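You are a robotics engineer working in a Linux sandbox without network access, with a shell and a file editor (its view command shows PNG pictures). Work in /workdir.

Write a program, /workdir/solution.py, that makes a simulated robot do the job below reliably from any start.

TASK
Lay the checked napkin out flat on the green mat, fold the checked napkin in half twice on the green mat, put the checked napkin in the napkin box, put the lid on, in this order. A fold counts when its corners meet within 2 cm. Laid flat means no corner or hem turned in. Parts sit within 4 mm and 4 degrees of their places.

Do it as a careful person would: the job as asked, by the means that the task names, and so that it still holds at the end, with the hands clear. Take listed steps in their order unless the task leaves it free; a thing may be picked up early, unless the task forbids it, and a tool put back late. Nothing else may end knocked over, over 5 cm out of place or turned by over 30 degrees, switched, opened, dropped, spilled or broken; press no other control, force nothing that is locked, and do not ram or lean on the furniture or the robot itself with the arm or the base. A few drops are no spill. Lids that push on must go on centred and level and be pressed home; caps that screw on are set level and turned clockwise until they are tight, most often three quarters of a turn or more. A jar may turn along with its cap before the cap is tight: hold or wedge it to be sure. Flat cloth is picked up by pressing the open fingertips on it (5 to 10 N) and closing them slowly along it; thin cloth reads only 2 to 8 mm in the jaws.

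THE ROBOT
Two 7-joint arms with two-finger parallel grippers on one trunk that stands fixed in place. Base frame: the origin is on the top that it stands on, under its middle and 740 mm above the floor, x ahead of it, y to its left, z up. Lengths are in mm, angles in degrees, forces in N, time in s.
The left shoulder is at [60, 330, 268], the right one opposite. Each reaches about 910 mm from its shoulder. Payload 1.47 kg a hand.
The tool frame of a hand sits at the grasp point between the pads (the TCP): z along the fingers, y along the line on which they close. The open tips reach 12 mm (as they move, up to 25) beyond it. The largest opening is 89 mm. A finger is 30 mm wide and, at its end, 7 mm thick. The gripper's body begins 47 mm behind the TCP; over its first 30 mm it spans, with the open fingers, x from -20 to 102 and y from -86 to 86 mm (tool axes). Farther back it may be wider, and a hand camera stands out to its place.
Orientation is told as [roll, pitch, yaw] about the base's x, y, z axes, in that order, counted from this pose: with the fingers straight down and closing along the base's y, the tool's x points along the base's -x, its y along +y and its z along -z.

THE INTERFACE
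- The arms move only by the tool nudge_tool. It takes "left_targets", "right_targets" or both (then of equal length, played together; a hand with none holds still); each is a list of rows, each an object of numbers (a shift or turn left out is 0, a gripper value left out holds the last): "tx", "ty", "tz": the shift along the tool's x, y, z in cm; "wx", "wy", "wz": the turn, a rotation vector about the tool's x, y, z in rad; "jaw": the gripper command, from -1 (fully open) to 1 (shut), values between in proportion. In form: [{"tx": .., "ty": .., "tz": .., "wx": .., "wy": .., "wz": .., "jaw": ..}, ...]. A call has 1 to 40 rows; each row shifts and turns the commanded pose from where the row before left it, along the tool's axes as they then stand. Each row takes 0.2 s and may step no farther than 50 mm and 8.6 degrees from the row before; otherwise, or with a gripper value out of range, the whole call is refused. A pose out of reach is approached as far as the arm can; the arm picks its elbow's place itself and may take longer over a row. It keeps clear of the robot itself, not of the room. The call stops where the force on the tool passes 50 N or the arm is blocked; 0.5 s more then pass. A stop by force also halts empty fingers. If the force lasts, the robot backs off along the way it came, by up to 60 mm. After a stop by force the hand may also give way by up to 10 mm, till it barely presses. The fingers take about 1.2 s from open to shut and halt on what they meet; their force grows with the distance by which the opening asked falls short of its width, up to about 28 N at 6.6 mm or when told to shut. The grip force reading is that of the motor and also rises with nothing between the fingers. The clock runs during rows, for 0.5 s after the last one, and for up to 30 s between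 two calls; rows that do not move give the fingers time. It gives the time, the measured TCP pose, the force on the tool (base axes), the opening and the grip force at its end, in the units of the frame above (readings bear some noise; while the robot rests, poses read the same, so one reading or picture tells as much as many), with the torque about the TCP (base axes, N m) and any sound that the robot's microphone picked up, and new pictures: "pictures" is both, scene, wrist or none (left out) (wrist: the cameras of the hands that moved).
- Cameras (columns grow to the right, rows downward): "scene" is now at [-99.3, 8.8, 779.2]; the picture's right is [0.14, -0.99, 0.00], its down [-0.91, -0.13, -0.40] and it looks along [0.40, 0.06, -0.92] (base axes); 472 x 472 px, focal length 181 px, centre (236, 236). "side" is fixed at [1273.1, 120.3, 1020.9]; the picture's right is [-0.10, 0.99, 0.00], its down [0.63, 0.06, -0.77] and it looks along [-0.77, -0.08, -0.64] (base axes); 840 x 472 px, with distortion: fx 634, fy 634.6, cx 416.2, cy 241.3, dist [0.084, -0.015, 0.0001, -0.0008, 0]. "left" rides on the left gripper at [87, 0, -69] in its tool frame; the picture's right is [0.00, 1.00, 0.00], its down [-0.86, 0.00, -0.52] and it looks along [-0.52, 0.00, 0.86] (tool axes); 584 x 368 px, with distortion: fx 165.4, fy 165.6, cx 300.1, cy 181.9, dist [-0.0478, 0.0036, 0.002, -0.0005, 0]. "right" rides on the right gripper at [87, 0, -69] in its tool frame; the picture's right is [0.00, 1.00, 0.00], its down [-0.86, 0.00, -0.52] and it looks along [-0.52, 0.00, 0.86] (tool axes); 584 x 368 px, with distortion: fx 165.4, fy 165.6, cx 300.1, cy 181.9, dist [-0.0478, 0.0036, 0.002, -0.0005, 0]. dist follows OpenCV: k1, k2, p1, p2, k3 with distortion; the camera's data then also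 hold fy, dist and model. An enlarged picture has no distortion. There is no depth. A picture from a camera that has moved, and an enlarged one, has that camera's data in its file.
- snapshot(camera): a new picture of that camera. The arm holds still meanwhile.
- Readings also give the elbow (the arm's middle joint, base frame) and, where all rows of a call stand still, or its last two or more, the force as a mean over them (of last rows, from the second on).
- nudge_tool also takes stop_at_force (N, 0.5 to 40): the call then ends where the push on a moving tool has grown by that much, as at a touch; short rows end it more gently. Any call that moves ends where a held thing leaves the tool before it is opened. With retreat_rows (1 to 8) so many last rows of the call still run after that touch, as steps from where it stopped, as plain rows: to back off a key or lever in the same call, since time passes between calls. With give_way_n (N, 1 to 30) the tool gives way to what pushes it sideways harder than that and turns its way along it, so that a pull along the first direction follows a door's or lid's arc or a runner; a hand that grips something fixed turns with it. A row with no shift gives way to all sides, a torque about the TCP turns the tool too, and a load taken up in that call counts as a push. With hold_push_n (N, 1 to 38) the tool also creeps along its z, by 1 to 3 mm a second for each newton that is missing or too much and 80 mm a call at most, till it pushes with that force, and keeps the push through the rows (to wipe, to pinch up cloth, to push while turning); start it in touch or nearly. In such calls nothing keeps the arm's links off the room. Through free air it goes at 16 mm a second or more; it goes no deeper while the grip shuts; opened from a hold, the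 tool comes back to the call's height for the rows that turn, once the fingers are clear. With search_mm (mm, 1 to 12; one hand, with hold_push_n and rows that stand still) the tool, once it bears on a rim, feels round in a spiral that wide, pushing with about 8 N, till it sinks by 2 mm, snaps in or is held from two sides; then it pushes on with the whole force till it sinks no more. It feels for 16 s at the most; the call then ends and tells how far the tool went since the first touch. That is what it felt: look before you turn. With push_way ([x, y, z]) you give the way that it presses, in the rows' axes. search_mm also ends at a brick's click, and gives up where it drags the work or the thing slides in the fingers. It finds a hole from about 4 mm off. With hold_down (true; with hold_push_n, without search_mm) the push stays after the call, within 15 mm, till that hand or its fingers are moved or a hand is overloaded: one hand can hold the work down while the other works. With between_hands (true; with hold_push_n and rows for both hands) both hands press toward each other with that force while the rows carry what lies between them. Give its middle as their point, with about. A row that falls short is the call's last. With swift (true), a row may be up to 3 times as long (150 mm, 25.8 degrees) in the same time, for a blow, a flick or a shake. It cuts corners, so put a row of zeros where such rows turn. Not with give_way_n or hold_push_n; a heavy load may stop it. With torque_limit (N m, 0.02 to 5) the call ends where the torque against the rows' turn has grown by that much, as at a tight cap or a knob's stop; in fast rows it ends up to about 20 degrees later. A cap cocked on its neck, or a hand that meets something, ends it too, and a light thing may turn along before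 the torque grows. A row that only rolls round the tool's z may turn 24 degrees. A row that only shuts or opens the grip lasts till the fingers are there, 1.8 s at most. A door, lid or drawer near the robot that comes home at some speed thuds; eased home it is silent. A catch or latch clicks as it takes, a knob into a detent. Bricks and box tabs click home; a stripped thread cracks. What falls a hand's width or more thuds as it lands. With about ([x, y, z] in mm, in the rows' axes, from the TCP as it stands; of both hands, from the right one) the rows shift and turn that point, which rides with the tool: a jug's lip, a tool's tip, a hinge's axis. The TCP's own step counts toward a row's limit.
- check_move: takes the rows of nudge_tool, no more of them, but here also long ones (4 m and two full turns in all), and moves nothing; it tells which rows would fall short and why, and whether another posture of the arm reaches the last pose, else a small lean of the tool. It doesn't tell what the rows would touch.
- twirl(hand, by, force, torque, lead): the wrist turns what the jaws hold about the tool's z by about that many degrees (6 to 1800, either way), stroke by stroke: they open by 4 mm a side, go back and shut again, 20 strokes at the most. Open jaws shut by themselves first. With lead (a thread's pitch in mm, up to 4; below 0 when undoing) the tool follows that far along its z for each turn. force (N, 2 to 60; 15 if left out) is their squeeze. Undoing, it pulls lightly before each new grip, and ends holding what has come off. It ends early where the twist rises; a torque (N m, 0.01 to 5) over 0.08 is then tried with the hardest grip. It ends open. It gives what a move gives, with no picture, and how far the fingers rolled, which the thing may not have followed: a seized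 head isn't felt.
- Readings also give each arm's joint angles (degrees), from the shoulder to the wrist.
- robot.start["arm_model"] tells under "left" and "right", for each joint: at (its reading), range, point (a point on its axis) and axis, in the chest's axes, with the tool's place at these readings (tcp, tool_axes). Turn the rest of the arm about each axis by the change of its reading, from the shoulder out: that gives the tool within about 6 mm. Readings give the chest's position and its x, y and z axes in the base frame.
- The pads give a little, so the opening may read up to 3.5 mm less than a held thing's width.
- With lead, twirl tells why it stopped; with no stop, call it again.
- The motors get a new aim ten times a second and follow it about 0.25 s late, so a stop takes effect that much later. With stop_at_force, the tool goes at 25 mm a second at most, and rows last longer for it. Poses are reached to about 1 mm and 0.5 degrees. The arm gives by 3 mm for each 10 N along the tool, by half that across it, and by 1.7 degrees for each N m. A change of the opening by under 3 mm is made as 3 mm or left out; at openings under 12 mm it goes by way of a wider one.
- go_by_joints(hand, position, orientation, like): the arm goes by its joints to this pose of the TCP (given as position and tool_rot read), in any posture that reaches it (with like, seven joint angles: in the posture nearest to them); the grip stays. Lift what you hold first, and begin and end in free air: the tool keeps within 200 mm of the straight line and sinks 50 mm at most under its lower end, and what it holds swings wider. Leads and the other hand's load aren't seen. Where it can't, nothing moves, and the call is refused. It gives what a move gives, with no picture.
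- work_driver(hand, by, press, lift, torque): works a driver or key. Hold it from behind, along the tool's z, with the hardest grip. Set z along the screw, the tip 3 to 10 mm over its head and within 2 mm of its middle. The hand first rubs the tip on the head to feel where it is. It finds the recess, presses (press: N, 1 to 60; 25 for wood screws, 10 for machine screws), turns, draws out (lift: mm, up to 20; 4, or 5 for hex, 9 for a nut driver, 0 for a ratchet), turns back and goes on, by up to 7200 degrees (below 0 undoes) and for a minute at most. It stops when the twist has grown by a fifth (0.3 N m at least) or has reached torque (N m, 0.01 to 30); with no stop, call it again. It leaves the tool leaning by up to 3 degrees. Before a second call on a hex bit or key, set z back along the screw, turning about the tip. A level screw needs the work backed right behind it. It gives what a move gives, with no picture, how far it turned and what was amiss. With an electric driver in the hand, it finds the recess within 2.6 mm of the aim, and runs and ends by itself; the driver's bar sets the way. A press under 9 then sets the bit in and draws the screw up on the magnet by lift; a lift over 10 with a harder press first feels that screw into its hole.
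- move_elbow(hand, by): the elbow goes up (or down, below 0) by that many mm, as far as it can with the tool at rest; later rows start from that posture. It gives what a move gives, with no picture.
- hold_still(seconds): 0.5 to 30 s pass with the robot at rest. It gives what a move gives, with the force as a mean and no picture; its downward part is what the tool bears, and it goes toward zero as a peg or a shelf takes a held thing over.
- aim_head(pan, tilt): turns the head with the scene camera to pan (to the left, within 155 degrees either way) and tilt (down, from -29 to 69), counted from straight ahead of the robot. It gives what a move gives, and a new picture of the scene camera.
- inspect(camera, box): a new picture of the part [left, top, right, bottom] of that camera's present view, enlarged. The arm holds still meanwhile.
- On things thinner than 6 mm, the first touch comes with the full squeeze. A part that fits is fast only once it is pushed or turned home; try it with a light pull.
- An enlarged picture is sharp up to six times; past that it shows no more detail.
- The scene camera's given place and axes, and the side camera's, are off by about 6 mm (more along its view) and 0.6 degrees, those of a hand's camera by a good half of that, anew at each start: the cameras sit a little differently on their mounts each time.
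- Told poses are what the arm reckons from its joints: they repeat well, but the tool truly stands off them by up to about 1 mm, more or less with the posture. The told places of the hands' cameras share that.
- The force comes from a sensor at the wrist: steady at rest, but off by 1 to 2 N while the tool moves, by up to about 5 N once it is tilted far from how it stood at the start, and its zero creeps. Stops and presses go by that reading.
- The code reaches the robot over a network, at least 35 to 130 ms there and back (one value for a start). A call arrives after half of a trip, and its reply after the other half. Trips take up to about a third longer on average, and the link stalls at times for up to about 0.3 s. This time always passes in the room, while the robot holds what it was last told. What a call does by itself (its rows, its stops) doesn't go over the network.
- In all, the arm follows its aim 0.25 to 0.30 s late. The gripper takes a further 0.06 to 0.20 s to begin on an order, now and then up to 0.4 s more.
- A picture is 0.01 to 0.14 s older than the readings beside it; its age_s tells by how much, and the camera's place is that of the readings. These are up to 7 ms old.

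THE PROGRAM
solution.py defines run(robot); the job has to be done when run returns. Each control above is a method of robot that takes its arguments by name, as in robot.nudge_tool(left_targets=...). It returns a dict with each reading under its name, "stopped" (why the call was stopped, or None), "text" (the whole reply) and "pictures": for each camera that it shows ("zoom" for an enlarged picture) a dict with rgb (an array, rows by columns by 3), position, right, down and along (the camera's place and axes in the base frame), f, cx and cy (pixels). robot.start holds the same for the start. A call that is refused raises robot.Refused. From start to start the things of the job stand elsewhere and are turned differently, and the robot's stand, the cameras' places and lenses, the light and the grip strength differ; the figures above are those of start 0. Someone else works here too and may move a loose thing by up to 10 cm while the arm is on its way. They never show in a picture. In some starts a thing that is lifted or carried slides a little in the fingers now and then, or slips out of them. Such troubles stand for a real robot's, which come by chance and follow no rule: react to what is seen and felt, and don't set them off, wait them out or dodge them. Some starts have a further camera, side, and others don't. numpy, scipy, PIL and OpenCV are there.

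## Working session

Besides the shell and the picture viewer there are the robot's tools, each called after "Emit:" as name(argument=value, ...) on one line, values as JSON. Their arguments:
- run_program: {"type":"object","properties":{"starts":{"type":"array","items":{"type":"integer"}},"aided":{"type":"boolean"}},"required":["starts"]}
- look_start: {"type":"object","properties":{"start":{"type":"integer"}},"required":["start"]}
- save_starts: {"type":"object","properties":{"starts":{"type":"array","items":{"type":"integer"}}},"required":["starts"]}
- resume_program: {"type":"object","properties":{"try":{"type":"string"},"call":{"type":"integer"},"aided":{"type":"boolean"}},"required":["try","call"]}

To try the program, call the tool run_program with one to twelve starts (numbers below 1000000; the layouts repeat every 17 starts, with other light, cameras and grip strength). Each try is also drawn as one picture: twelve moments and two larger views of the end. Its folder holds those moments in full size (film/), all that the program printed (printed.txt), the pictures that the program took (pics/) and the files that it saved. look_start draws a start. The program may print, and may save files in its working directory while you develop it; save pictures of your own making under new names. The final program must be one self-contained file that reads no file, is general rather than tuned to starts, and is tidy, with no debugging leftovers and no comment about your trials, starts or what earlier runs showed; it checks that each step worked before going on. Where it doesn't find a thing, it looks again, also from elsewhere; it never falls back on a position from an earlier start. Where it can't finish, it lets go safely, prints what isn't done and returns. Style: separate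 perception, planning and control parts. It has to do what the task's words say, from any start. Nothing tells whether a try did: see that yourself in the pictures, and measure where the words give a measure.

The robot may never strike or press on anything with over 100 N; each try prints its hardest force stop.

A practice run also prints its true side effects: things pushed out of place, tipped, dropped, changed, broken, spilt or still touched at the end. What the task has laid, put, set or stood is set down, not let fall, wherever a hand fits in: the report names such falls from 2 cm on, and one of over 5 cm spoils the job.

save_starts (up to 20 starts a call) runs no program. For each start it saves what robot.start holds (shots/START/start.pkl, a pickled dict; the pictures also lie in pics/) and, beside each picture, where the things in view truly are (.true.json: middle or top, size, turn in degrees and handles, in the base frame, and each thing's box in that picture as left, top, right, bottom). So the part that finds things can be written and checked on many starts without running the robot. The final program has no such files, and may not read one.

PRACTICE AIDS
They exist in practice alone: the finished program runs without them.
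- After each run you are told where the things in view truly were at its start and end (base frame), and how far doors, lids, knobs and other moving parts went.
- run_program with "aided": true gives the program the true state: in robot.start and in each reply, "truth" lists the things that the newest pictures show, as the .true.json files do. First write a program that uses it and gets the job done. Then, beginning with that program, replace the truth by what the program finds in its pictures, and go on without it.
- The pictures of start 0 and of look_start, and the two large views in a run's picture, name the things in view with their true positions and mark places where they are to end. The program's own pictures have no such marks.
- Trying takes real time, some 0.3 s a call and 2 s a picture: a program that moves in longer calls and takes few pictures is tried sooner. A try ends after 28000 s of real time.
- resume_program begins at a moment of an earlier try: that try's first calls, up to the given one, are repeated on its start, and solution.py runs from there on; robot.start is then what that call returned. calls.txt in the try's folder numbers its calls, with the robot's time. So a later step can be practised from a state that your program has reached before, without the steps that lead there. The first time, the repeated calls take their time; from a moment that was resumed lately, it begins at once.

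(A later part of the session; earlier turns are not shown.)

```bash
cd /workdir && for s in 0 1 2 4 6 7 9 10 14 15; do echo "=== $s"; awk '/STAGE flat/{f=1} f' runs/071_start$s/log.txt | grep -E "REL (before|end)|box seen" | cut -c1-170; done
```

```text
=== 0
  NOTE REL before [[-148, -153, 4], [-154, 158, 1], [154, -156, 8], [158, 151, 1]]
  NOTE REL end [[154, -152, 3], [154, 160, 1], [154, -156, 8], [158, 156, 5]]
  NOTE REL before [[-162, 74, 1], [-157, 78, 5], [151, 76, 3], [155, 76, 8]]
  NOTE REL end [[160, 70, 1], [149, 78, 1], [160, 68, 3], [157, 70, 11]]
  NOTE REL before [[118, 84, 1], [129, 74, 3], [125, 76, 11], [128, 76, 1]]
  NOTE box seen [Block(centre=array([366., 132.]), yaw=15.0, side=202.0, top=40.0, foot=0.0), Block(centre=array([362., 136.]), yaw=15.0, side=202.0, top=40.0, foot=0.0)]
  NOTE REL end [[-32, 74, 5], [-3, -28, 13], [-13, 50, 8], [-5, -7, 8]]
=== 1
  NOTE REL before [[-119, -120, 1], [-153, 150, 12], [141, -154, 1], [134, 125, 6]]
  NOTE REL end [[134, -139, 15], [154, 153, 1], [143, -155, 6], [134, 124, 10]]
  NOTE REL before [[-128, 55, 10], [-157, 75, 1], [135, 56, 15], [150, 65, 6]]
  NOTE REL end [[113, 44, 1], [163, 52, 9], [123, 53, 16], [140, 59, 7]]
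  NOTE REL before [[91, 52, 1], [102, 61, 16], [142, 59, 9], [119, 66, 7]]
  NOTE box seen [Block(centre=array([382., 148.]), yaw=15.0, side=202.0, top=40.0, foot=0.0), Block(centre=array([382., 156.]), yaw=15.0, side=202.0, top=40.0, foot=0.0)]
  NOTE REL end [[-26, 51, 5], [-42, 54, 14], [-1, 64, 26], [-19, 66, 8]]
=== 2
  NOTE REL before [[-152, -163, 1], [-153, 149, 7], [158, -153, 1], [154, 158, 1]]
  NOTE REL end [[155, -163, 1], [156, 151, 1], [158, -156, 1], [156, 159, 1]]
  NOTE REL before [[-156, 79, 1], [-148, 80, 1], [166, 71, 1], [159, 75, 1]]
  NOTE REL end [[153, 51, 5], [169, 38, 6], [151, 66, 2], [144, 68, 2]]
  NOTE REL before [[127, 71, 5], [124, 86, 2], [116, 88, 2], [144, 60, 6]]
  NOTE box seen [Block(centre=array([382., 144.]), yaw=15.0, side=202.0, top=40.0, foot=0.0), Block(centre=array([378., 152.]), yaw=18.0, side=202.0, top=40.0, foot=0.0)]
  NOTE REL end [[-4, 75, 17], [-16, 87, 10], [-30, 89, 5], [-9, 67, 35]]
=== 4
  NOTE REL before [[-150, -155, 2], [-158, 158, 1], [155, -158, 1], [154, 153, 1]]
  NOTE REL end [[130, -166, 1], [154, 147, 1], [149, -163, 1], [156, 154, 1]]
  NOTE REL before [[-150, 74, 1], [-158, 75, 1], [162, 61, 1], [159, 79, 1]]
  NOTE REL end [[199, -12, 2], [172, 37, 7], [175, 23, 2], [151, 71, 1]]
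=== 6
  NOTE REL before [[-156, -146, 4], [-153, 158, 4], [155, -162, 2], [159, 143, 1]]
  NOTE REL end [[141, -160, 1], [156, 155, 1], [149, -167, 5], [160, 146, 2]]
  NOTE REL before [[-163, 69, 1], [-154, 73, 2], [153, 72, 1], [158, 80, 5]]
  NOTE REL end [[182, 21, 6], [140, 61, 8], [187, 6, 3], [166, 46, 7]]
=== 7
  NOTE REL before [[-132, -155, 1], [-130, 158, 1], [151, -155, 1], [155, 152, 2]]
  NOTE REL end [[148, -158, 13], [141, 156, 14], [154, -155, 14], [153, 152, 27]]
  NOTE REL before [[-154, 62, 14], [-150, 74, 27], [160, 71, 13], [157, 76, 14]]
  NOTE REL end [[155, 72, 1], [138, 78, 1], [173, 53, 12], [161, 55, 8]]
  NOTE REL before [[129, 79, 1], [111, 85, 1], [147, 62, 12], [135, 63, 8]]
  NOTE box seen [Block(centre=array([338., 132.]), yaw=15.0, side=202.0, top=40.0, foot=0.0), Block(centre=array([334., 140.]), yaw=15.0, side=202.0, top=40.0, foot=0.0)]
  NOTE REL end [[-1, 51, 33], [-11, 87, 5], [-22, 22, 42], [-2, 58, 6]]
=== 9
  NOTE REL before [[-149, -164, 1], [-155, 148, 1], [153, -150, 5], [155, 156, 9]]
  NOTE REL end [[157, -159, 4], [155, 155, 5], [158, -149, 9], [157, 159, 10]]
  NOTE REL before [[-148, 81, 5], [-152, 83, 10], [166, 71, 4], [156, 72, 9]]
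  NOTE REL end [[134, 76, 1], [127, 79, 1], [165, 69, 2], [148, 71, 9]]
  NOTE REL before [[112, 64, 1], [105, 68, 1], [141, 54, 2], [125, 58, 9]]
  NOTE box seen [Block(centre=array([394., 132.]), yaw=15.0, side=202.0, top=40.0, foot=0.0), Block(centre=array([390., 140.]), yaw=15.0, side=202.0, top=40.0, foot=0.0)]
  NOTE REL end [[-29, 55, 6], [-28, 62, 5], [0, 43, 11], [-14, 47, 18]]
=== 10
  NOTE REL before [[-150, -155, 1], [-159, 156, 7], [151, -160, 1], [152, 150, 11]]
  NOTE REL end [[141, -152, 14], [157, 158, 1], [160, -156, 17], [156, 154, 11]]
  NOTE REL before [[-156, 73, 11], [-160, 73, 1], [151, 63, 14], [154, 82, 17]]
  NOTE REL end [[134, 57, 1], [165, 62, 5], [162, 58, 12], [161, 62, 12]]
  NOTE REL before [[103, 69, 1], [130, 73, 12], [128, 77, 12], [133, 78, 5]]
  NOTE box seen [Block(centre=array([338., 136.]), yaw=15.0, side=202.0, top=40.0, foot=0.0), Block(centre=array([334., 140.]), yaw=15.0, side=202.0, top=40.0, foot=0.0)]
  NOTE REL end [[-1, 69, 5], [36, -95, 13], [-15, 80, 7], [24, -101, 1]]
=== 14
  NOTE REL before [[-134, -133, 1], [-155, 146, 1], [154, -158, 1], [154, 147, 1]]
  NOTE REL end [[133, -134, 1], [159, 153, 13], [154, -160, 1], [160, 148, 9]]
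  NOTE REL before [[-154, 76, 13], [-149, 77, 9], [134, 55, 1], [160, 77, 1]]
  NOTE REL end [[166, 53, 1], [156, 55, 5], [132, 44, 5], [156, 64, 1]]
  NOTE REL before [[105, 58, 5], [138, 71, 1], [128, 72, 5], [126, 81, 1]]
  NOTE box seen [Block(centre=array([386., 144.]), yaw=15.0, side=202.0, top=40.0, foot=0.0), Block(centre=array([382., 152.]), yaw=15.0, side=202.0, top=40.0, foot=0.0)]
  NOTE REL end [[-22, -17, 18], [-9, 6, 5], [-35, 31, 16], [-14, 61, 5]]
=== 15
  NOTE REL before [[-152, -146, 11], [-155, 158, 1], [131, -158, 1], [158, 150, 1]]
  NOTE REL end [[156, -154, 1], [157, 161, 1], [157, -159, 1], [158, 156, 1]]
  NOTE REL before [[-162, 75, 1], [-157, 77, 1], [153, 76, 1], [158, 77, 1]]
  NOTE REL end [[160, 60, 1], [150, 67, 2], [159, 64, 1], [156, 63, 4]]
  NOTE REL before [[130, 72, 4], [124, 76, 2], [134, 69, 1], [132, 72, 1]]
  NOTE box seen [Block(centre=array([386., 148.]), yaw=15.0, side=202.0, top=40.0, foot=0.0), Block(centre=array([382., 152.]), yaw=15.0, side=202.0, top=40.0, foot=0.0)]
  NOTE REL end [[-17, 73, 9], [-12, 80, 7], [-6, 76, 6], [-4, 67, 6]]
```

```bash
cd /workdir && cat src/d_control.py
```

```text
# ======================================================================================
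# Control
# ======================================================================================

WIDE_OPEN = 89.
PINCH_OPENINGS = {'hem': 26., 'loose': 32., 'tip': 30., 'heap': 44., 'middle': 30.}
COMPLIANCE = np.array([0.15, 0.15, 0.3])    # how far the arm gives for each newton


class Arms:
    """Moves the hands along stances and keeps track of their commanded poses."""

    def __init__(self, robot):
        self.robot = robot
        self.readings = dict(robot.start)
        self.aim = {hand: self.measured(hand) for hand in HANDS}

    def call(self, control, **arguments):
        try:
            reply = getattr(self.robot, control)(**arguments)
        except self.robot.Refused as refusal:
            raise Setback(f'{control} was refused: {refusal}')
        self.readings.update(reply)
        return reply

    def measured(self, hand):
        turn = Rotation.from_euler('xyz', self.readings[f'{hand}_tool_rot'], degrees=True)
        axis = turn.apply(UP)
        lean = unit(np.cross(UP, axis)) * np.degrees(np.arccos(np.clip(axis[2], -1, 1)))
        yaw = (Rotation.from_rotvec(lean, degrees=True).inv() * turn).as_rotvec(degrees=True)[2]
        position = self.readings[f'{hand}_position']
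        wound = self.readings[f'{hand}_joint angles'][6] * (1 if hand == 'left' else -1)
        expected = easy_yaw(hand, position) + wound
        return pose_at(position, position[2], expected + wrap(yaw - expected), lean)

    def opening(self, hand):
        return self.readings[f'{hand}_opening']

    def push(self, hand):
        return self.readings[f'{hand}_force'][2]

    def holds(self, hand):
        return self.opening(hand) > 0.5

    def squeezes(self, hand):
        return self.readings[f'{hand}_gripper_force'] > 10

    def stance(self, hands, xy=(0., 0.), z=0.):
        return {hand: shifted(self.aim[hand], xy, z) for hand in hands}

    def rows(self, stances, openings, step, turn):
        """The stances, each with its opening, and as many between them as keep the steps and turns small."""
        rows, last = [], self.aim
        for stance, jaws in zip(stances, openings):
            change = {hand: pose - last[hand] for hand, pose in stance.items()}
            count = int(max(max(length(c[:3]) / step, length(c[3:]) / turn) for c in change.values())) + 1
            rows += [({hand: last[hand] + change[hand] * (k + 1) / count for hand in stance}, jaws)
                     for k in range(count)]
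            last = stance
        return rows

    def targets(self, rows):
        """The rows as the robot takes them."""
        targets, last = {f'{hand}_targets': [] for hand in rows[0][0]}, self.aim
        for stance, jaws in rows:
            for hand, pose in stance.items():
                axes = tool_axes(last[hand])
                shift = axes.T @ (pose - last[hand])[:3] / 10
                turn = Rotation.from_matrix(axes.T @ tool_axes(pose)).as_rotvec()
                row = dict(zip(('tx', 'ty', 'tz', 'wx', 'wy', 'wz'), map(float, [*shift, *turn])))
                if jaws is not None:
                    row['jaw'] = float(np.clip(1 - 2 * jaws / WIDE_OPEN, -1, 1))
                targets[f'{hand}_targets'].append(row)
            last = stance
        return targets

    def reaches(self, stances):
        """Whether the robot finds the stances within reach from where the hands are."""
        rows = self.rows(stances, [None] * len(stances), step=400, turn=90)
        return 'fall short' not in self.call('check_move', **self.targets(rows))['text']

    def move(self, stances, opening=None, step=40., may_stop=False, guarded=True, **options):
        """Moves through the stances; `opening` is one for all of them or a list. Tells whether it was stopped."""
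        rows = self.rows(stances, opening if isinstance(opening, list) else [opening] * len(stances), step, 8.4)
        if guarded and min(pair_slack({**self.aim, **stance}) for stance, _ in rows) < min(pair_slack(self.aim), 0) - 12:
            raise Setback('the hands would come too close to each other')
        for first in range(0, len(rows), 40):
            stopped = self.send(rows[first:first + 40], options)
            if stopped and not may_stop:
                raise Setback(stopped)
            if stopped:
                return True
        return False

    def send(self, rows, options):
        stopped = self.call('nudge_tool', **self.targets(rows), **options)['stopped']
        for hand, aim in rows[-1][0].items():
            pose = self.measured(hand)
            pose[:3] -= COMPLIANCE * self.readings[f'{hand}_force']
            error = pose - aim
            if 'hold_push_n' not in options and (length(error[:3]) > 15 or length(error[3:]) > 6):
                stopped = stopped or f'the {hand} hand fell short of its aim'
            self.aim[hand] = aim + error * (1 if stopped else np.array([1, 1, 1, 0.3, 0.3, 0.3]))
        return stopped

    def wait(self, hands, rows=1, opening=None, **options):
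        self.move([self.stance(hands)] * rows, opening, **options)

    def travel(self, goal, opening=WIDE_OPEN):
        """Takes empty hands through free air; a hand with no goal goes out of the way."""
        goal = {**REST, **goal}
        stances = plan_travel(self.aim, goal)
        self.move(stances, [None] + [opening] * (len(stances) - 1), step=49)

    def press(self, stance, force):
        """Lets the fingers bear on the cloth, and tells how far each hand has gone from the stance's height."""
        for _ in range(4):
            self.wait(stance, 2, hold_push_n=force)
            if all(self.push(hand) > 0.5 * force for hand in stance):
                break
        return {hand: self.aim[hand][2] - pose[2] for hand, pose in stance.items()}

    def pinch(self, stance, kind):
        """Presses the open fingers onto the cloth and shuts them; this takes the top layer alone."""
        opening = PINCH_OPENINGS[kind]
        for height in (18, 7) if kind == 'heap' else ():
            self.move([lifted(stance, 60), lifted(stance, height)], opening, step=20)
            self.wait(stance, opening=0)
            self.move([self.stance(stance, z=14)], may_stop=True)
            if all(map(self.holds, stance)):
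                return
        for wider in (0, 8, 16):
            self.move([lifted(stance, 14), lifted(stance, 2.5)], opening + wider)
            self.press(stance, 5 + wider / 5)
            self.wait(stance, opening=0, hold_push_n=5 + wider / 5)
            self.move([self.stance(stance, z=14)], may_stop=True)
            stance = {hand: pose for hand, pose in stance.items() if not self.holds(hand)}
            if not stance:
                return
        raise Setback('the fingers are empty')

    def wedged(self, hand):
        """Whether a wad keeps the fingers from closing on the other layers."""
        return self.opening(hand) > 5.5

    def regrip(self, hand, pose, opening):
        """Opens the fingers, takes them to another place on a ridge and shuts them there."""
        self.wait([hand], 3, opening)
        self.move([{hand: pose}], step=10)
        self.wait([hand], opening=0, may_stop=True)
        self.wait([hand], 2)
        DEV.note('INFO regrip', hand, self.opening(hand))

    def scoop(self, grasp):
        """Pins the cloth with the inner fingers while the outer ones push its edge up; this takes all layers.

        Where the edge wedges the fingers, the inner one draws the top layer back a little and they shut again.
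        """
        def close(hands, steps):
            stances = [grasp.moved(drawn * grasp.hold.inward).pinning(max(opening, 4), SCOOP_LEAN)
                       for opening, drawn in steps]
            self.move([{hand: shifted(stance[hand], z=sink[hand]) for hand in hands} for stance in stances],
                      [float(opening) for opening, _ in steps])
            DEV.note('INFO scoop', [(hand, self.opening(hand), self.push(hand)) for hand in hands])
            return [hand for hand in hands if self.wedged(hand)]

        widest = grasp.hold.depth + 10
        start = grasp.pinning(widest, SCOOP_LEAN)
        self.move([lifted(start, 40), lifted(start, 6)], widest, step=25)
        sink = self.press(start, 5)
        hands = close(start, [(opening, 0) for opening in [*np.repeat(np.arange(widest, 11, -5), 2), *[0] * 8]])
        for before, drawn in ((0, 7), (7, 13), (13, 4)):
            if hands:
                hands = close(hands, [(20, before)] * 3 + [(20, drawn)] * 2 + [(14, drawn)] * 2 + [(0, drawn)] * 7)
        self.move([self.stance(start, z=16)], may_stop=True)
        if not all(map(self.holds, start)):
            raise Setback('the fingers are empty')

    def stretch(self, widest):
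        """Parts the hands until the cloth between them is taut, and tells how far apart they may be."""
        apart = self.aim['left'][:2] - self.aim['right'][:2]
        half = unit(apart) * max(widest - length(apart), 0) / 2
        self.move([{'left': shifted(self.aim['left'], half), 'right': shifted(self.aim['right'], -half)}],
                  step=3.5, may_stop=True, stop_at_force=2.5)
        if not all(map(self.holds, HANDS)):
            raise Setback('the cloth has slipped from the fingers')
        return length(self.aim['left'][:2] - self.aim['right'][:2]) - 6

    def iron(self, grasp):
        """Pins the cloth with the inner fingers while the outer ones stroke it flat, out past its hem."""
        openings = [*np.linspace(12, STROKE, 11), STROKE]
        start, *_ = stances = [grasp.pinning(opening) for opening in openings]
        self.travel(lifted(start, FREE_HEIGHT - TIP), openings[0])
        self.move([lifted(start, 16), lifted(start, 2.5)])
        sink = self.press(start, 8)
        self.move([{hand: shifted(pose, z=sink[hand]) for hand, pose in stance.items()} for stance in stances], openings)
        self.move([self.stance(start, z=30)])

    def let_fall_outward(self, hands, inward):
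        """Opens the hands by their outer fingers alone, so that the held edge falls outward, and rises."""
        openings = [12., 20., 28., 28.]
        self.move([self.stance(hands, -inward * o / 2) for o in openings] + [self.stance(hands, -36 * inward, 34)],
                  openings + [None], step=15)


class Eyes:
    """Takes pictures, and keeps what it has learnt about the mounts of the hands' cameras."""

    def __init__(self, arms):
        self.arms = arms
        self.mounts = {camera: np.zeros(6) for camera in (*HANDS, 'scene')}

    def snapshot(self, camera):
        return View(self.arms.call('snapshot', camera=camera)['pictures'][camera], self.mounts[camera])

    def close_up(self, camera, points, view=None):
        """An enlarged view that shows the points, as far as the camera's present view has them."""
        view = view or self.snapshot(camera)
        pixels = view.project(points)
        pixels = pixels[np.isfinite(pixels).all(1)]
        size = view.picture['rgb'].shape[1::-1]
        low = np.clip(pixels.min(0, initial=1e4), 0, size)
        high = np.clip(pixels.max(0, initial=-1e4), 0, size)
        if min(high - low) < 12:
            return view
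        reply = self.arms.call('inspect', camera=camera, box=[int(v) for v in (*low, *high)])
        return View(reply['pictures']['zoom'], self.mounts[camera])

    def turn_head(self, pan, tilt):
        return View(self.arms.call('aim_head', pan=pan, tilt=tilt)['pictures']['scene'])
```

```bash
cd /workdir && cat dev/after.py; cat dev/mont.py; ls runs/071_start0 | head -80; cat src/c_plan.py
```

```text
import sys,re,glob,subprocess
run=sys.argv[1]; n=int(sys.argv[2]); w=sys.argv[3]; F=[]
for s in sys.argv[4:]:
    L=open(f'/workdir/runs/{run}_start{s}/log.txt').read()
    i=L.find('STAGE flat')
    if i<0: continue
    k=L[:i].count('STAGE unfold')+1
    T=sorted(glob.glob(f'/workdir/runs/{run}_start{s}/top_*.png'))
    # first top picture with the first fold's plan
    nplan=len(re.findall(r'NOTE plan',L[:i]))
    T=T[nplan:][:n] if len(T)>nplan else T[-n:]
    F+=T+[T[-1]]*(n-len(T))
subprocess.run(['python3','/workdir/dev/mont.py','/workdir/v/m.png',str(n),w]+F)
import sys,cv2,numpy as np,os
def mont(files,out,cols=3,W=560,labels=True):
    ims=[]
    for f in files:
        im=cv2.imread(f) if isinstance(f,str) else f
        s=W/im.shape[1]; im=cv2.resize(im,None,fx=s,fy=s,interpolation=cv2.INTER_AREA if s<1 else cv2.INTER_CUBIC)
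        im=im[:,:W]
        if im.shape[1]<W: im=np.pad(im,((0,0),(0,W-im.shape[1]),(0,0)))
        if labels and isinstance(f,str):
            t='/'.join(f.split('/')[-3::2]) if '/pics/' in f else os.path.basename(f)
            cv2.putText(im,t,(3,14),0,0.45,(0,0,0),3); cv2.putText(im,t,(3,14),0,0.45,(0,255,255),1)
        ims.append(im)
    rows=[]
    for i in range(0,len(ims),cols):
        r=ims[i:i+cols]; H=max(x.shape[0] for x in r)
        r=[np.pad(x,((0,H-x.shape[0]),(0,0),(0,0))) for x in r]
        while len(r)<cols: r.append(np.zeros((H,W,3),np.uint8))
        rows.append(np.hstack(r))
    cv2.imwrite(out,np.vstack(rows))
if __name__=='__main__':
    mont(sys.argv[4:],sys.argv[1],int(sys.argv[2]),int(sys.argv[3]))
calls.txt
film
film.png
log.txt
peek_0184_pinched_l.png
peek_0185_pinched_r.png
peek_0188_hang_r.png
peek_0190_landed_r.png
peek_0209_ridge_l.png
peek_0218_pinched_r.png
peek_0219_pinched_l.png
peek_0222_hang_l.png
peek_0224_landed_l.png
peek_0256_pinched_l.png
peek_0257_pinched_r.png
peek_0261_hang_r.png
peek_0264_landed_r.png
pics
printed.txt
solution.py
state_0073.pkl
state_0085.pkl
state_0098.pkl
state_0111.pkl
state_0124.pkl
state_0137.pkl
state_0150.pkl
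state_0163.pkl
state_0177.pkl
state_0194.pkl
state_0228.pkl
state_0271.pkl
top_01.png
top_02.png
top_03.png
top_04.png
top_05.png
top_06.png
top_07.png
top_08.png
top_09.png
top_10.png
top_11.png
top_12.png
top_13.png


# ======================================================================================
# Planning
# ======================================================================================
# A pose is [x, y, z, yaw, lean about x, lean about y] of a TCP. Its yaw is not wrapped, so
# that it also tells how far the wrist is wound. A stance is a dict of poses by hand.

TIP = 24.5             # how far nearly shut fingertips reach beyond the TCP
FREE_HEIGHT = 110.     # a TCP this high clears everything on the table
INSET = 17.            # from a side hem to the middle of a finger
DEEP, SHALLOW = 39., 15.    # from the held hem to the middle of a pinch
BITE = 32.             # from the crease of the folded napkin to the inner fingers that take it
SCOOP_LEAN = 3.2
IRONED = 58.           # from a hem to the fingers that pin the cloth while the others stroke it
STROKE = 72.           # the opening at the end of that stroke
TOW = 55.              # how far the folded napkin is towed to make a ridge stand up across it
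NARROW_GAP = 121.      # the least distance between the hands when their cameras point outward
PACKED_RUN = 142.      # from the wall behind the packed napkin to the fingers on its crease
NEARLY_FLAT = 0.75     # the share of the napkin's area from which its four edges are taken to be in sight
REST = {'left': np.array([300., 480., 260., -180., 0., 0.]),
        'right': np.array([300., -480., 260., -180., 0., 0.])}


def pose_at(xy, z, yaw, lean=(0., 0.)):
    return np.array([xy[0], xy[1], z, yaw, lean[0], lean[1]], float)


def finger_reach(opening):
    """How far the fingertips reach beyond the TCP; they swing on links."""
    return np.sqrt(53.4 ** 2 - (opening / 2 - 9) ** 2) - 27.9


def shifted(pose, xy=(0., 0.), z=0.):
    return pose + np.array([xy[0], xy[1], z, 0, 0, 0])


def raised(pose, z=FREE_HEIGHT):
    return shifted(pose, z=max(z - pose[2], 0))


def lifted(stance, z):
    return {hand: shifted(pose, z=z) for hand, pose in stance.items()}


def wrist_way(lean):
    """The way from the fingertips to the wrist."""
    cos, sin = way(length(lean))
    return np.array([*-sin * left_of(unit(lean)), cos])


def tool_axes(pose):
    turn = Rotation.from_rotvec([*pose[4:], 0], degrees=True) * Rotation.from_euler('z', pose[3], degrees=True)
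    return turn.as_matrix() @ np.diag([-1., 1., -1.])


def easy_yaw(hand, xy):
    """The yaw at which the wrist is in the middle of its range."""
    return heading(np.asarray(xy[:2]) - SHOULDER[hand]) - 180


def yaws_closing_along(hand, xy, direction):
    yaw = easy_yaw(hand, xy)
    yaw += wrap(heading(direction) - 90 - yaw, 180)
    return [yaw, yaw - 180, yaw + 180]


def wrist_of(pose):
    return pose[:3] + 282 * wrist_way(pose[4:])


def arm_slack(hand, pose):
    """How far a pose is from the arm's limits of reach and wrist turn; below zero beyond them."""
    wrist = wrist_of(pose)
    reach = 720 - length(wrist - [*SHOULDER[hand], 268])
    from_base = length(pose[:2] - SHOULDER[hand]) - np.interp(pose[2], (100, 280), (200, 170))
    twist = 152 - abs(pose[3] - easy_yaw(hand, wrist))
    return min(reach, from_base, twist, pose[0] - np.interp(pose[2], (100, 250), (140, 85)))


def forearm_points(hand, pose):
    shoulder, wrist = np.array([*SHOULDER[hand], 268]), wrist_of(pose)
    span, along = min(length(wrist - shoulder), 728), unit(wrist - shoulder)
    ahead = (298 ** 2 + span ** 2 - 431 ** 2) / (2 * span)
    elbow = shoulder + ahead * along + np.sqrt(max(298 ** 2 - ahead ** 2, 0)) * unit(UP - along[2] * along)
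    return np.vstack([np.linspace(elbow, wrist, 10), np.linspace(wrist, pose[:3], 6)[1:-1]])


def hand_footprint(pose):
    return pose[:2] + turned(np.array([[45., 90.], [-125., 90.], [-125., -90.], [45., -90.]]), pose[3])


def pair_slack(stance):
    """How much room the two arms and hands leave each other."""
    left, right = (forearm_points(hand, stance[hand]) for hand in HANDS)
    arms = np.linalg.norm(left[:, None] - right, axis=-1).min() - 105
    if length(stance['left'][:2] - stance['right'][:2]) > 400:
        return arms
    return min(arms, gap_between(*(hand_footprint(stance[hand]) for hand in HANDS)) - 10)


def slack(stances):
    """The least room along a list of stances."""
    least = np.inf
    for stance in stances:
        least = min([least] + [arm_slack(hand, pose) for hand, pose in stance.items()])
        if len(stance) == 2 and least >= 0:
            least = min(least, pair_slack(stance))
        if least < 0:
            break
    return least


def parted(stance):
    """A stance with the hands drawn away from each other."""
    apart = 70 * unit((stance['left'] - stance['right'])[:2])
    return {hand: hover_pose(hand, pose[:2] + sign * apart, pose[2], pose[3])
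            for (hand, pose), sign in zip(stance.items(), (1, -1))}


def swing(start, end):
    """Stances that take each hand from one pose to another on an arc round its arm's base."""
    def polar(hand, pose):
        offset = pose[:2] - SHOULDER[hand]
        return np.array([length(offset), heading(offset), *pose[2:]])

    def between(share):
        mixed = {hand: (1 - share) * polar(hand, start[hand]) + share * polar(hand, end[hand]) for hand in HANDS}
        return {hand: np.array([*SHOULDER[hand] + p[0] * way(p[1]), *p[2:]]) for hand, p in mixed.items()}

    rates = [100 * (between(a)[hand] - between(b)[hand]) for hand in HANDS for a, b in ((0, 0.01), (0.99, 1))]
    count = int(max(max(length(rate[:3]) / 48, length(rate[3:]) / 8.3) for rate in rates)) + 1
    return [between((k + 1) / count) for k in range(count)]


def plan_travel(now, goal):
    """Stances that take both hands through free air to a goal without meeting."""
    def path(stops):
        return [start] + [stance for a, b in zip([start] + stops, stops + [end]) for stance in swing(a, b)]

    def room(stances):
        return min(map(pair_slack, stances))

    start, end = ({hand: raised(stance[hand]) for hand in HANDS} for stance in (now, goal))
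    detours = ([[]] + [[{**start, hand: end[hand]}] for hand in HANDS]
               + [[{**end, hand: REST[hand]}] for hand in HANDS] + [[REST]])
    routes = [before + detour + after for detour in detours
              for before in ([], [parted(start)]) for after in ([], [parted(end)])]
    enough = min(5, pair_slack(start) - 1, pair_slack(end) - 1)
    best = next((p for p in map(path, routes) if room(p) >= enough), None) or max(map(path, routes), key=room)
    return best[:-1] + [end, goal][:1 + any(goal[hand][2] < FREE_HEIGHT for hand in HANDS)]


def work_centre(mat):
    """The place on the mat where both hands work best."""
    return np.clip([390., 0.], mat.centre - [45, 105], mat.centre + [45, 105])


def survey_pose(centre, z=370):
    return pose_at(centre - [70, 0], z, -180, (0, -12))


def hover_pose(hand, xy, z, yaw=None):
    """A pose over a place, drawn toward or away from the arm's base as far as its reach needs."""
    offset = np.maximum(xy, [150, -np.inf]) - SHOULDER[hand]
    radius = np.clip(length(offset), 215, np.sqrt(712 ** 2 - (z + 14) ** 2))
    return pose_at(SHOULDER[hand] + radius * unit(offset), z, easy_yaw(hand, xy) if yaw is None else yaw)


# ----- box and lid --------------------------------------------------------------------

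def base_footprints():
    return [shoulder + 75 * np.array([way(a) for a in range(0, 360, 30)]) for shoulder in SHOULDER.values()]


def plan_route(block, goal, obstacles, mat):
    """Places that lead a block to its goal past the obstacles, the goal last; None if there is no way."""
    obstacles = obstacles + base_footprints()
    allowed = [min(8, gap_between(block.corners(), o) - 2, gap_between(goal.corners(), o) - 2) for o in obstacles]
    middle = (block.centre + goal.centre) / 2
    detours = [[]] + [[replace(block, centre=middle + [dx, dy], yaw=yaw)]
                      for dx, dy in sorted(itertools.product(range(-180, 181, 60), repeat=2), key=length)
                      for yaw in (goal.yaw, block.yaw) if mat.low[0] < middle[0] + dx < mat.high[0] - 60]
    for detour in detours:
        stops = [block, *detour, goal]
        places = [replace(block, centre=a.centre + share * (b.centre - a.centre), yaw=a.yaw + share * (b.yaw - a.yaw))
                  for a, b in zip(stops, stops[1:]) for share in np.linspace(0, 1, 9)[1:]]
        if all(gap_between(place.corners(), o) >= least for place in places for o, least in zip(obstacles, allowed)):
            return places
    return None


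def riding_pose(pose, block, place):
    """Where a hand that holds a block goes when the block goes to another place."""
    turn = place.yaw - block.yaw
    return pose_at(place.centre + turned(pose[:2] - block.centre, turn), pose[2], pose[3] + turn)


def carried(block, grip, pose):
    """Where a block is once the hand that took it at `grip` has gone to `pose`."""
    turn = pose[3] - grip[3]
    return replace(block, centre=pose[:2] + turned(block.centre - grip[:2], turn), yaw=block.yaw + turn)


def grips_on(name, block, hand):
    """The poses in which a hand can take the box by a wall or the lid by its bow."""
    for k in range(4):
        outward = way(block.yaw + 90 * k)
        xy = block.centre + (name == 'box') * outward * (BOX.side / 2 - 1.5)
        for yaw in yaws_closing_along(hand, xy, outward):
            yield pose_at(xy, 40 if name == 'box' else LID.top + 25, yaw)


def plan_carry(name, block, route, hand, cloth=None):
    """The poses of a hand that carries a block along a route, the grip first; None if it cannot."""
    def worth(poses):
        room = min(slack([{hand: pose} for pose in poses + [raised(poses[0]), raised(poses[-1])]]), 60)
        if cloth is not None and room > 0 and name == 'box':
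            room *= np.clip(np.linalg.norm(cloth.outline - poses[0][:2], axis=1).min() / 60, 0.01, 1)
        return room

    best = max(([grip] + [riding_pose(grip, block, place) for place in route]
                for grip in grips_on(name, block, hand)), key=worth)
    return best if worth(best) > 0 else None


def parking_places(name, block, mat, obstacles):
    """Free places beside the work for the box or the lid, the best first."""
    side = 1 if name == 'box' else -1
    far = max(side * work_centre(mat)[1] + 385, side * block.centre[1])
    places = [replace(block, centre=np.array([x, side * y]), yaw=block.yaw - wrap(block.yaw, 90))
              for x in np.arange(mat.high[0] - 90, mat.low[0] + 100, -20) for y in np.arange(far, far - 130, -20)]
    places = [place for place in places if all(gap_between(place.corners(), thing) > 10 for thing in obstacles)
              and min(gap_between(place.corners(), base) for base in base_footprints()) > 70]
    return sorted(places, key=lambda place: length(place.centre - block.centre) - 5 * side * place.centre[1])


def intruders(seen, known, mat):
    """Those of the blocks in sight that have come nearer to the work than they were."""
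    def distance(block):
        return abs(block.centre[1] - work_centre(mat)[1])

    return {name: block for name, block in seen.items() if distance(block) < min(distance(known[name]), 385) - 35}


def plan_capping(lid, box, hand):
    """The grip on the lid and the place on the box that a hand can bring it to; None if it cannot."""
    def room(option):
        grip, seat = option
        end = riding_pose(grip, lid, seat)
        stances = [{hand: pose} for pose in (grip, raised(grip), end, raised(end, 150))]
        return min(slack(stances), 60) - 0.1 * abs(seat.yaw - lid.yaw)

    yaw = lid.yaw + wrap(box.yaw - lid.yaw, 90)
    seats = [replace(lid, centre=box.centre, yaw=yaw + turn) for turn in (0, 90, -90)]
    best = max(itertools.product(grips_on('lid', lid, hand), seats), key=room)
    return best if room(best) > 5 else None


def plan_lid_route(lid, seat, box, obstacles, mat):
    """Places that lead the lid to its seat, each with its height: low until it comes to the box."""
    places = [lid] + (plan_route(lid, seat, obstacles, mat) or [seat])
    near = [gap_between(place.corners(), box.corners()) < 15 for place in places]
    return [(place, BOX.top + 7 if any(near[:k + 2]) else 8) for k, place in enumerate(places)]


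def relay_places(lid, box, mat):
    """Places on the mat, clear of the box, where both hands reach the lid; the best first."""
    places = [replace(lid, centre=np.array([x, y], float), yaw=lid.yaw - wrap(lid.yaw, 90))
              for x in range(230, 480, 30) for y in range(-260, 0, 20)]
    places = [place for place in places if gap_between(place.corners(), box.corners()) > 30]
    return sorted(places, key=lambda place: length(place.centre - [max(330, mat.low[0] + 110), -60]))


# ----- holds on the napkin ------------------------------------------------------------
< truncated lines 355-446 >
...key=lambda item: -item[0])]


def pair_holds(cloth):
    """Holds on two clear corners that are near enough to each other to share a hem."""
    pairs = itertools.combinations([corner for corner in cloth.corners if corner.clear], 2)
    return [loose_hold(cloth, [corner.place + 30 * corner.inward for corner in (a, b)],
                       normal_toward(b.place - a.place, a.inward + b.inward), depth=21)
            for a, b in sorted(pairs, key=lambda pair: -pair[0].quality - pair[1].quality)
            if 120 < length(a.place - b.place) < NAPKIN + 10]


def far_ends(cloth):
    points = cloth.outline[::2]
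    apart = np.linalg.norm(points[:, None] - points, axis=-1)
    return points[list(np.unravel_index(apart.argmax(), apart.shape))]


def diagonal_holds(cloth):
    """Holds on both ends of a napkin that is drawn out along its diagonal; they lay it as a triangle."""
    a, b = far_ends(cloth)
    along = unit(b - a)
    return [loose_hold(cloth, [a + 40 * along, b - 40 * along], side * normal_toward(along, cloth.centre - a),
                       width=min(length(b - a) + 44, 414)) for side in (1, -1) if length(b - a) > 1.1 * NAPKIN]


def triangle_holds(cloth, depth):
    """Holds on one end of a triangle and on its apex, far enough in to catch the top layer alone."""
    ends = far_ends(cloth)
    heights = np.abs((cloth.outline - ends[0]) @ left_of(unit(ends[1] - ends[0])))
    if length(ends[1] - ends[0]) < 1.1 * NAPKIN or heights.max() < 135 or not 0.36 < cloth.share < 0.7:
        return []
    apex = cloth.outline[heights.argmax()]
    if cloth.share * NAPKIN ** 2 > 0.78 * heights.max() * length(ends[1] - ends[0]):
        return []
    inside = apex + depth * (unit(ends[0] - apex) + unit(ends[1] - apex))
    edges = [edge_hold(apex, end, cloth.centre, DEEP) for end in sorted(ends, key=lambda e: -length(e - apex))]
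    return [loose_hold(cloth, [inside, edge.places[1]], edge.inward) for edge in edges]


def tip_holds(cloth, clear, last):
    """Holds for one hand on the clear corners, or on the other tips of the outline; those that trailed first."""
    def promise(corner):
        trailed = last is not None and (corner.place - cloth.centre) @ last.course < 0
        return corner.quality + length(corner.place - cloth.centre) / 150 + 0.5 * trailed

    tips = sorted((corner for corner in cloth.corners if corner.clear == clear), key=promise, reverse=True)
    ways = [tip.inward if clear else unit(tip.inward + unit(cloth.centre - tip.place)) for tip in tips]
    return [loose_hold(cloth, [tip.place + (29 if clear else 36) * inward], inward) for tip, inward in zip(tips, ways)]


def is_free(places, blocks):
    """Whether fingers that come down on the places keep clear of the box's walls and of the lid."""
    def outside(block):
        return np.abs(turned(places - block.centre, -block.yaw)).max(-1) - block.side / 2

    return (np.abs(outside(blocks['box'])) > 38) & (outside(blocks['lid']) > 38)


def heap_hold(cloth, blocks):
    depth = cv2.distanceTransform(cloth.mask.astype(np.uint8), cv2.DIST_L2, 5) * is_free(cloth.top.xy, blocks)
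    place = cloth.top.xy[np.unravel_index(depth.argmax(), depth.shape)]
    return Hold('heap', [place], cloth.along_checks(place, way(90)))


def unfolding_holds(cloth, blocks, history):
    """The holds worth trying on a napkin that is not yet flat, the best first, given the lays so far."""
    last = history[-1] if history else None
    kinds = [lay.hold.kind for lay in history]
    tries = len(list(itertools.takewhile('loose'.__eq__, reversed(kinds))))
    holds = square_holds(cloth, last) if cloth.share > NEARLY_FLAT else []
    if kinds[-1:] in (['tip'], ['heap']):
        holds += pair_holds(cloth) + diagonal_holds(cloth) + hem_holds(cloth, last)
    elif tries < 5:
        holds += triangle_holds(cloth, 38 + 12 * min(tries, 3)) + hem_holds(cloth, last)
    heap, tips = [heap_hold(cloth, blocks)], tip_holds(cloth, False, last)
    holds += tip_holds(cloth, True, last) + (tips + heap if history else heap + tips)
    return [hold for hold in holds if is_free(np.array(hold.places), blocks).all()]


def halving_hold(cloth, a, b, inward):
    """The hold on both ends of a line along which the napkin is to be folded."""
    along, inset = unit(b - a), min(INSET, (length(b - a) - NARROW_GAP) / 2)
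    places = [cloth.between_stripes(place, left_of(along)) for place in (a + inset * along, b - inset * along)]
    return Hold('middle', places, normal_toward(places[1] - places[0], inward), 0, length(b - a))


def halving_holds(cloth):
    """The holds on the two lines that halve the napkin, each for either half to come out on top."""
    corners = cloth_corners(cloth)
    middles = (corners + np.roll(corners, -1, 0)) / 2
    return [halving_hold(cloth, middles[k - 1], middles[k - 3], corners.mean(0) - middles[k]) for k in range(4)]


# ----- moves with the napkin ----------------------------------------------------------

@dataclass
class Grasp:
    """Which hand takes which place of a hold, and at what yaw."""
    hold: Hold
    yaws: dict

    @property
    def middle(self):
        return np.mean(self.hold.places, 0)

    @property
    def gap(self):
        return length(self.hold.places[0] - self.hold.places[-1])

    @property
    def start(self):
        return self.stance(self.middle, 0)

    def stance(self, middle, height, turn=0., gap=None):
        """The stance with the fingertips at a height and the hold's middle over a place."""
        offsets = turned(np.array(self.hold.places) - self.middle, turn) * (gap / self.gap if gap else 1)
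        return {hand: pose_at(middle + offset, height + TIP, yaw + turn)
                for (hand, yaw), offset in zip(self.yaws.items(), offsets)}

    def moved(self, shift):
        return Grasp(replace(self.hold, places=[place + shift for place in self.hold.places]), self.yaws)

    def pinning(self, opening, lean=0.):
        """The stance in which the inner fingers stand on the places; leaning, the outer ones are a little lower."""
        height = finger_reach(opening) - TIP - opening / 2 * np.radians(lean)
        stance = self.stance(self.middle - self.hold.inward * opening / 2, height)
        return {hand: pose_at(pose, pose[2], pose[3], left_of(-lean * self.hold.inward)) for hand, pose in stance.items()}

    def lift(self, middle, height, turn):
        """Stances that lift the napkin and bring it, turned, over another place."""
        return [self.stance(self.middle + share * (middle - self.middle), 70 + share ** .6 * (height - 70), share * turn)
                for share in np.linspace(0, 1, 7)]


def grasps_for(hold):
    """Every way to put hands on a hold."""
    closing = hold.closing or [hold.inward] * len(hold.places)
    for hands in itertools.permutations(HANDS, len(hold.places)):
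        for yaws in itertools.product(*map(yaws_closing_along, hands, hold.places, closing)):
            grasp = Grasp(hold, dict(zip(hands, yaws)))
            if slack([grasp.start, lifted(grasp.start, FREE_HEIGHT)]) >= 0:
                yield grasp


@dataclass
class Lay:
    """How the hands lay the napkin down: turned by `turn`, along `course`, counted from `origin`.

    Each stop of the profile has a run and a height. The profiles sink slowly while the hem meets the
    mat, so that it is brushed backward and cannot be folded under.
    """
    grasp: Grasp
    turn: float
    course: np.ndarray
    origin: np.ndarray
    profile: list

    @property
    def hold(self):
        return self.grasp.hold

    def stances(self, gap=None):
        return [self.grasp.stance(self.origin + run * self.course, height, self.turn, gap)
                for run, height in self.profile]

    def lift(self):
        run, height = self.profile[0]
        return self.grasp.lift(self.origin + run * self.course, height, self.turn)


def feasible(options, stances_of):
    """Of lays with their costs, those that the arms have room for: the cheapest for each grasp and course."""
    given = set()
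    for _, lay in sorted(options, key=lambda option: option[0]):
        key = (id(lay.grasp), *lay.course)
        if key not in given and slack(stances_of(lay)) > 3 and slack(lay.lift()) >= 0:
            given.add(key)
            yield lay


def plan_hang(hold, mat):
    """Lifts a hold high with one hand and trails the cloth out across the mat."""
    profile = [(-450, 425), (-435, 385), (-350, 330), (-200, 190), (-50, 45), (0, 12)]
    options = []
    for grasp, side, dx in itertools.product(grasps_for(hold), (1, -1), (0, 40, -40)):
        course = way(90 * side)
        origin = np.clip(work_centre(mat) + [dx, 0] + 200 * course, mat.low + 50, mat.high - 50)
        turn = wrap(heading(-course) - heading(hold.inward))
        options.append((abs(dx) + 0.1 * abs(turn) + 30 * (side < 0), Lay(grasp, turn, course, origin, profile)))
    return feasible(options, Lay.stances)


def plan_spread(hold, mat):
    """Lifts a hold with both hands and lays the napkin out by trailing it; the origin is where they let go."""
    diagonal = hold.width > NAPKIN
    drop = (260 if diagonal else NAPKIN) - hold.depth
    ending = [(-50, 30), (-18, 5), (-10, 3)] if hold.kind == 'hem' else [(-35, 42), (8, hold.depth - 4), (-10, 7)]
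    middles = [np.clip(work_centre(mat) + shift, mat.centre - [55, 115], mat.centre + [55, 115])
               for shift in ((0, 0), (-50, 0), (50, 30), (-50, -60), (0, 60), (50, 90))]
    options = []
    for grasp, course, spare in itertools.product(grasps_for(hold), (180, 0, 90, -90), (90, 65, 40, 10)):
        turn = wrap(course + 180 - heading(hold.inward))
        travel = drop + spare + 10
        profile = [(-travel, drop + 17), (6 - travel, drop - 4), (spare + 40 - travel, drop - 38)] + ending
        for rank, middle in enumerate(middles):
            lay = Lay(grasp, turn, way(course), middle + (NAPKIN / 2 - hold.depth) * way(course), profile)
            cost = 0.2 * abs(turn) + (150 if diagonal else 25) * abs(way(course)[1]) + 3 * rank - 0.7 * spare
            options.append((cost, lay))
    return feasible(options, lambda lay: lay.stances(hold.width - 2 * INSET))


def plan_unfolding(holds, mat):
    for hold in holds:
        yield from itertools.islice((plan_spread if len(hold.places) == 2 else plan_hang)(hold, mat), 2)


def plan_ironing(cloth, last):
    """Grasps on two opposite hems that reach all four corners; the hem that was let go last comes first."""
    holds = edge_holds(cloth, IRONED)
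    pairs = []
    for k in sorted(range(4), key=lambda k: -reuse(holds[k], last)):
        grasps = [max(grasps_for(hold), key=lambda grasp: slack([grasp.start, grasp.pinning(STROKE)]), default=None)
                  for hold in (holds[k], holds[k - 2])]
        pairs.append([grasp for grasp in grasps if grasp and slack([grasp.pinning(STROKE)]) > 3])
    return max(pairs, key=len)


def facing(xy):
    """The heading across which two hands stand side by side over a place with their wrists wound alike."""
    return (easy_yaw('left', xy + [0, 60]) + easy_yaw('right', xy - [0, 60])) / 2 + 180


def plan_fold(holds, mat, blocks, place, courses, hang, ending):
    """Lifts the napkin by a halving line and trails both halves down; the origin is where the crease comes to lie.

    `hang` is how far the halves reach below the fingers.
    """
    options = []
    for rank, hold in enumerate(holds):
        outline = np.array([[1, 1], [1, -1], [-1, -1], [-1, 1]]) * [NAPKIN / 4, hold.width / 2]
        grasps, shifts = list(grasps_for(hold)), itertools.product((0, -25, 25, -50), (0, -35, 35, -70))
        for shift, course, brush in itertools.product(shifts, courses, (125, 90, 55)):
            extent = turned(outline, course).max(0) + 30
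            middle = np.clip(place, mat.low + extent, mat.high - extent) + shift
            course += facing(middle)
            trail = middle + turned(outline - (outline[:, :1] < 0) * [brush + 20, 0], course)
            if (mat.margin(middle + turned(outline, course)) > 15
                    and min(gap_between(trail, block.corners()) for block in blocks.values()) > 15):
                turn = wrap(course + 180 - heading(hold.inward))
                profile = [(-165 - brush, hang + 31), (-160 - brush, hang + 7), (-160, hang - 29), *ending]
                cost = 10 * rank + 0.3 * length(shift) + 0.1 * abs(turn) - brush
                options += [(cost, Lay(grasp, turn, way(course), middle + NAPKIN / 4 * way(course), profile))
                            for grasp in grasps]
    return feasible(options, Lay.stances)


def first_folds(cloth, mat, blocks):
    """The lays that leave the folded napkin pointing away from the robot."""
    return plan_fold(halving_holds(cloth), mat, blocks, (390., -20.), (90, -90), 147, [(-70, 38), (-22, 8), (-14, 4)])


def second_folds(cloth, toward_crease, mat, blocks):
    """The lays across the first fold, which leave room for the box; their holds begin at its crease."""
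    holds = sorted(halving_holds(cloth), key=lambda hold: hold.width)[:2]
    holds = [replace(hold, places=sorted(hold.places, key=lambda place: -place @ toward_crease)) for hold in holds]
    return plan_fold(holds, mat, blocks, (385., -100.), (180,), 134, [(-75, 30), (-34, 9)])


def crease_hold(cloth, toward_crease):
    """The hold for two hands side by side on a crease."""
    hold = min(edge_holds(cloth, BITE), key=lambda edge: edge.inward @ toward_crease)
    middle, half = np.mean(hold.places, 0), unit(hold.places[1] - hold.places[0]) * (NARROW_GAP / 2 + 0.1)
    return replace(hold, places=[middle - half, middle + half])


def plan_packing(grasps, box):
    """Lifts the folded napkin by its crease and draws it over a wall into the box; the origin is that wall."""
    profile = [(-30, 190), (-25, 150), (40, 125), (80, 98), (100, 58), (120, 32), (PACKED_RUN, 18)]
    options = []
    for grasp, k in itertools.product(grasps, range(4)):
        course = way(box.yaw + 90 * k)
        turn = wrap(heading(-course) - heading(grasp.hold.inward))
        options.append((abs(turn), Lay(grasp, turn, course, box.centre - BOX_INSIDE / 2 * course, profile)))
    return feasible(options, Lay.stances)


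def packing_places(cloth, hold, box, mat):
    """Places for the box beside the folded napkin at which both hands can fill it, the best first."""
    napkin, options = outer_square(cloth), []
    for shift in itertools.product(range(-90, 61, 25), range(200, 300, 15)):
        centre = cloth.centre + shift
        place = replace(box, centre=centre, yaw=box.yaw + wrap(facing(centre) - box.yaw, 90))
        if gap_between(place.corners(), napkin) > 30 and place.corners()[:, 0].max() < mat.high[0] + 25:
            lay = next(plan_packing(grasps_for(hold), place), None)
            options += [(length(shift) - 5 * slack(lay.stances()), place)] if lay else []
    return [place for _, place in sorted(options, key=lambda option: option[0])]
```

```bash
cd /workdir && python3 dev/after.py 071 4 400 0 1 2 4 6 && cp v/m.png v/m1.png && python3 dev/after.py 071 4 400 7 9 10 14 15 && cp v/m.png v/m2.png
```

```text
(no output)
```

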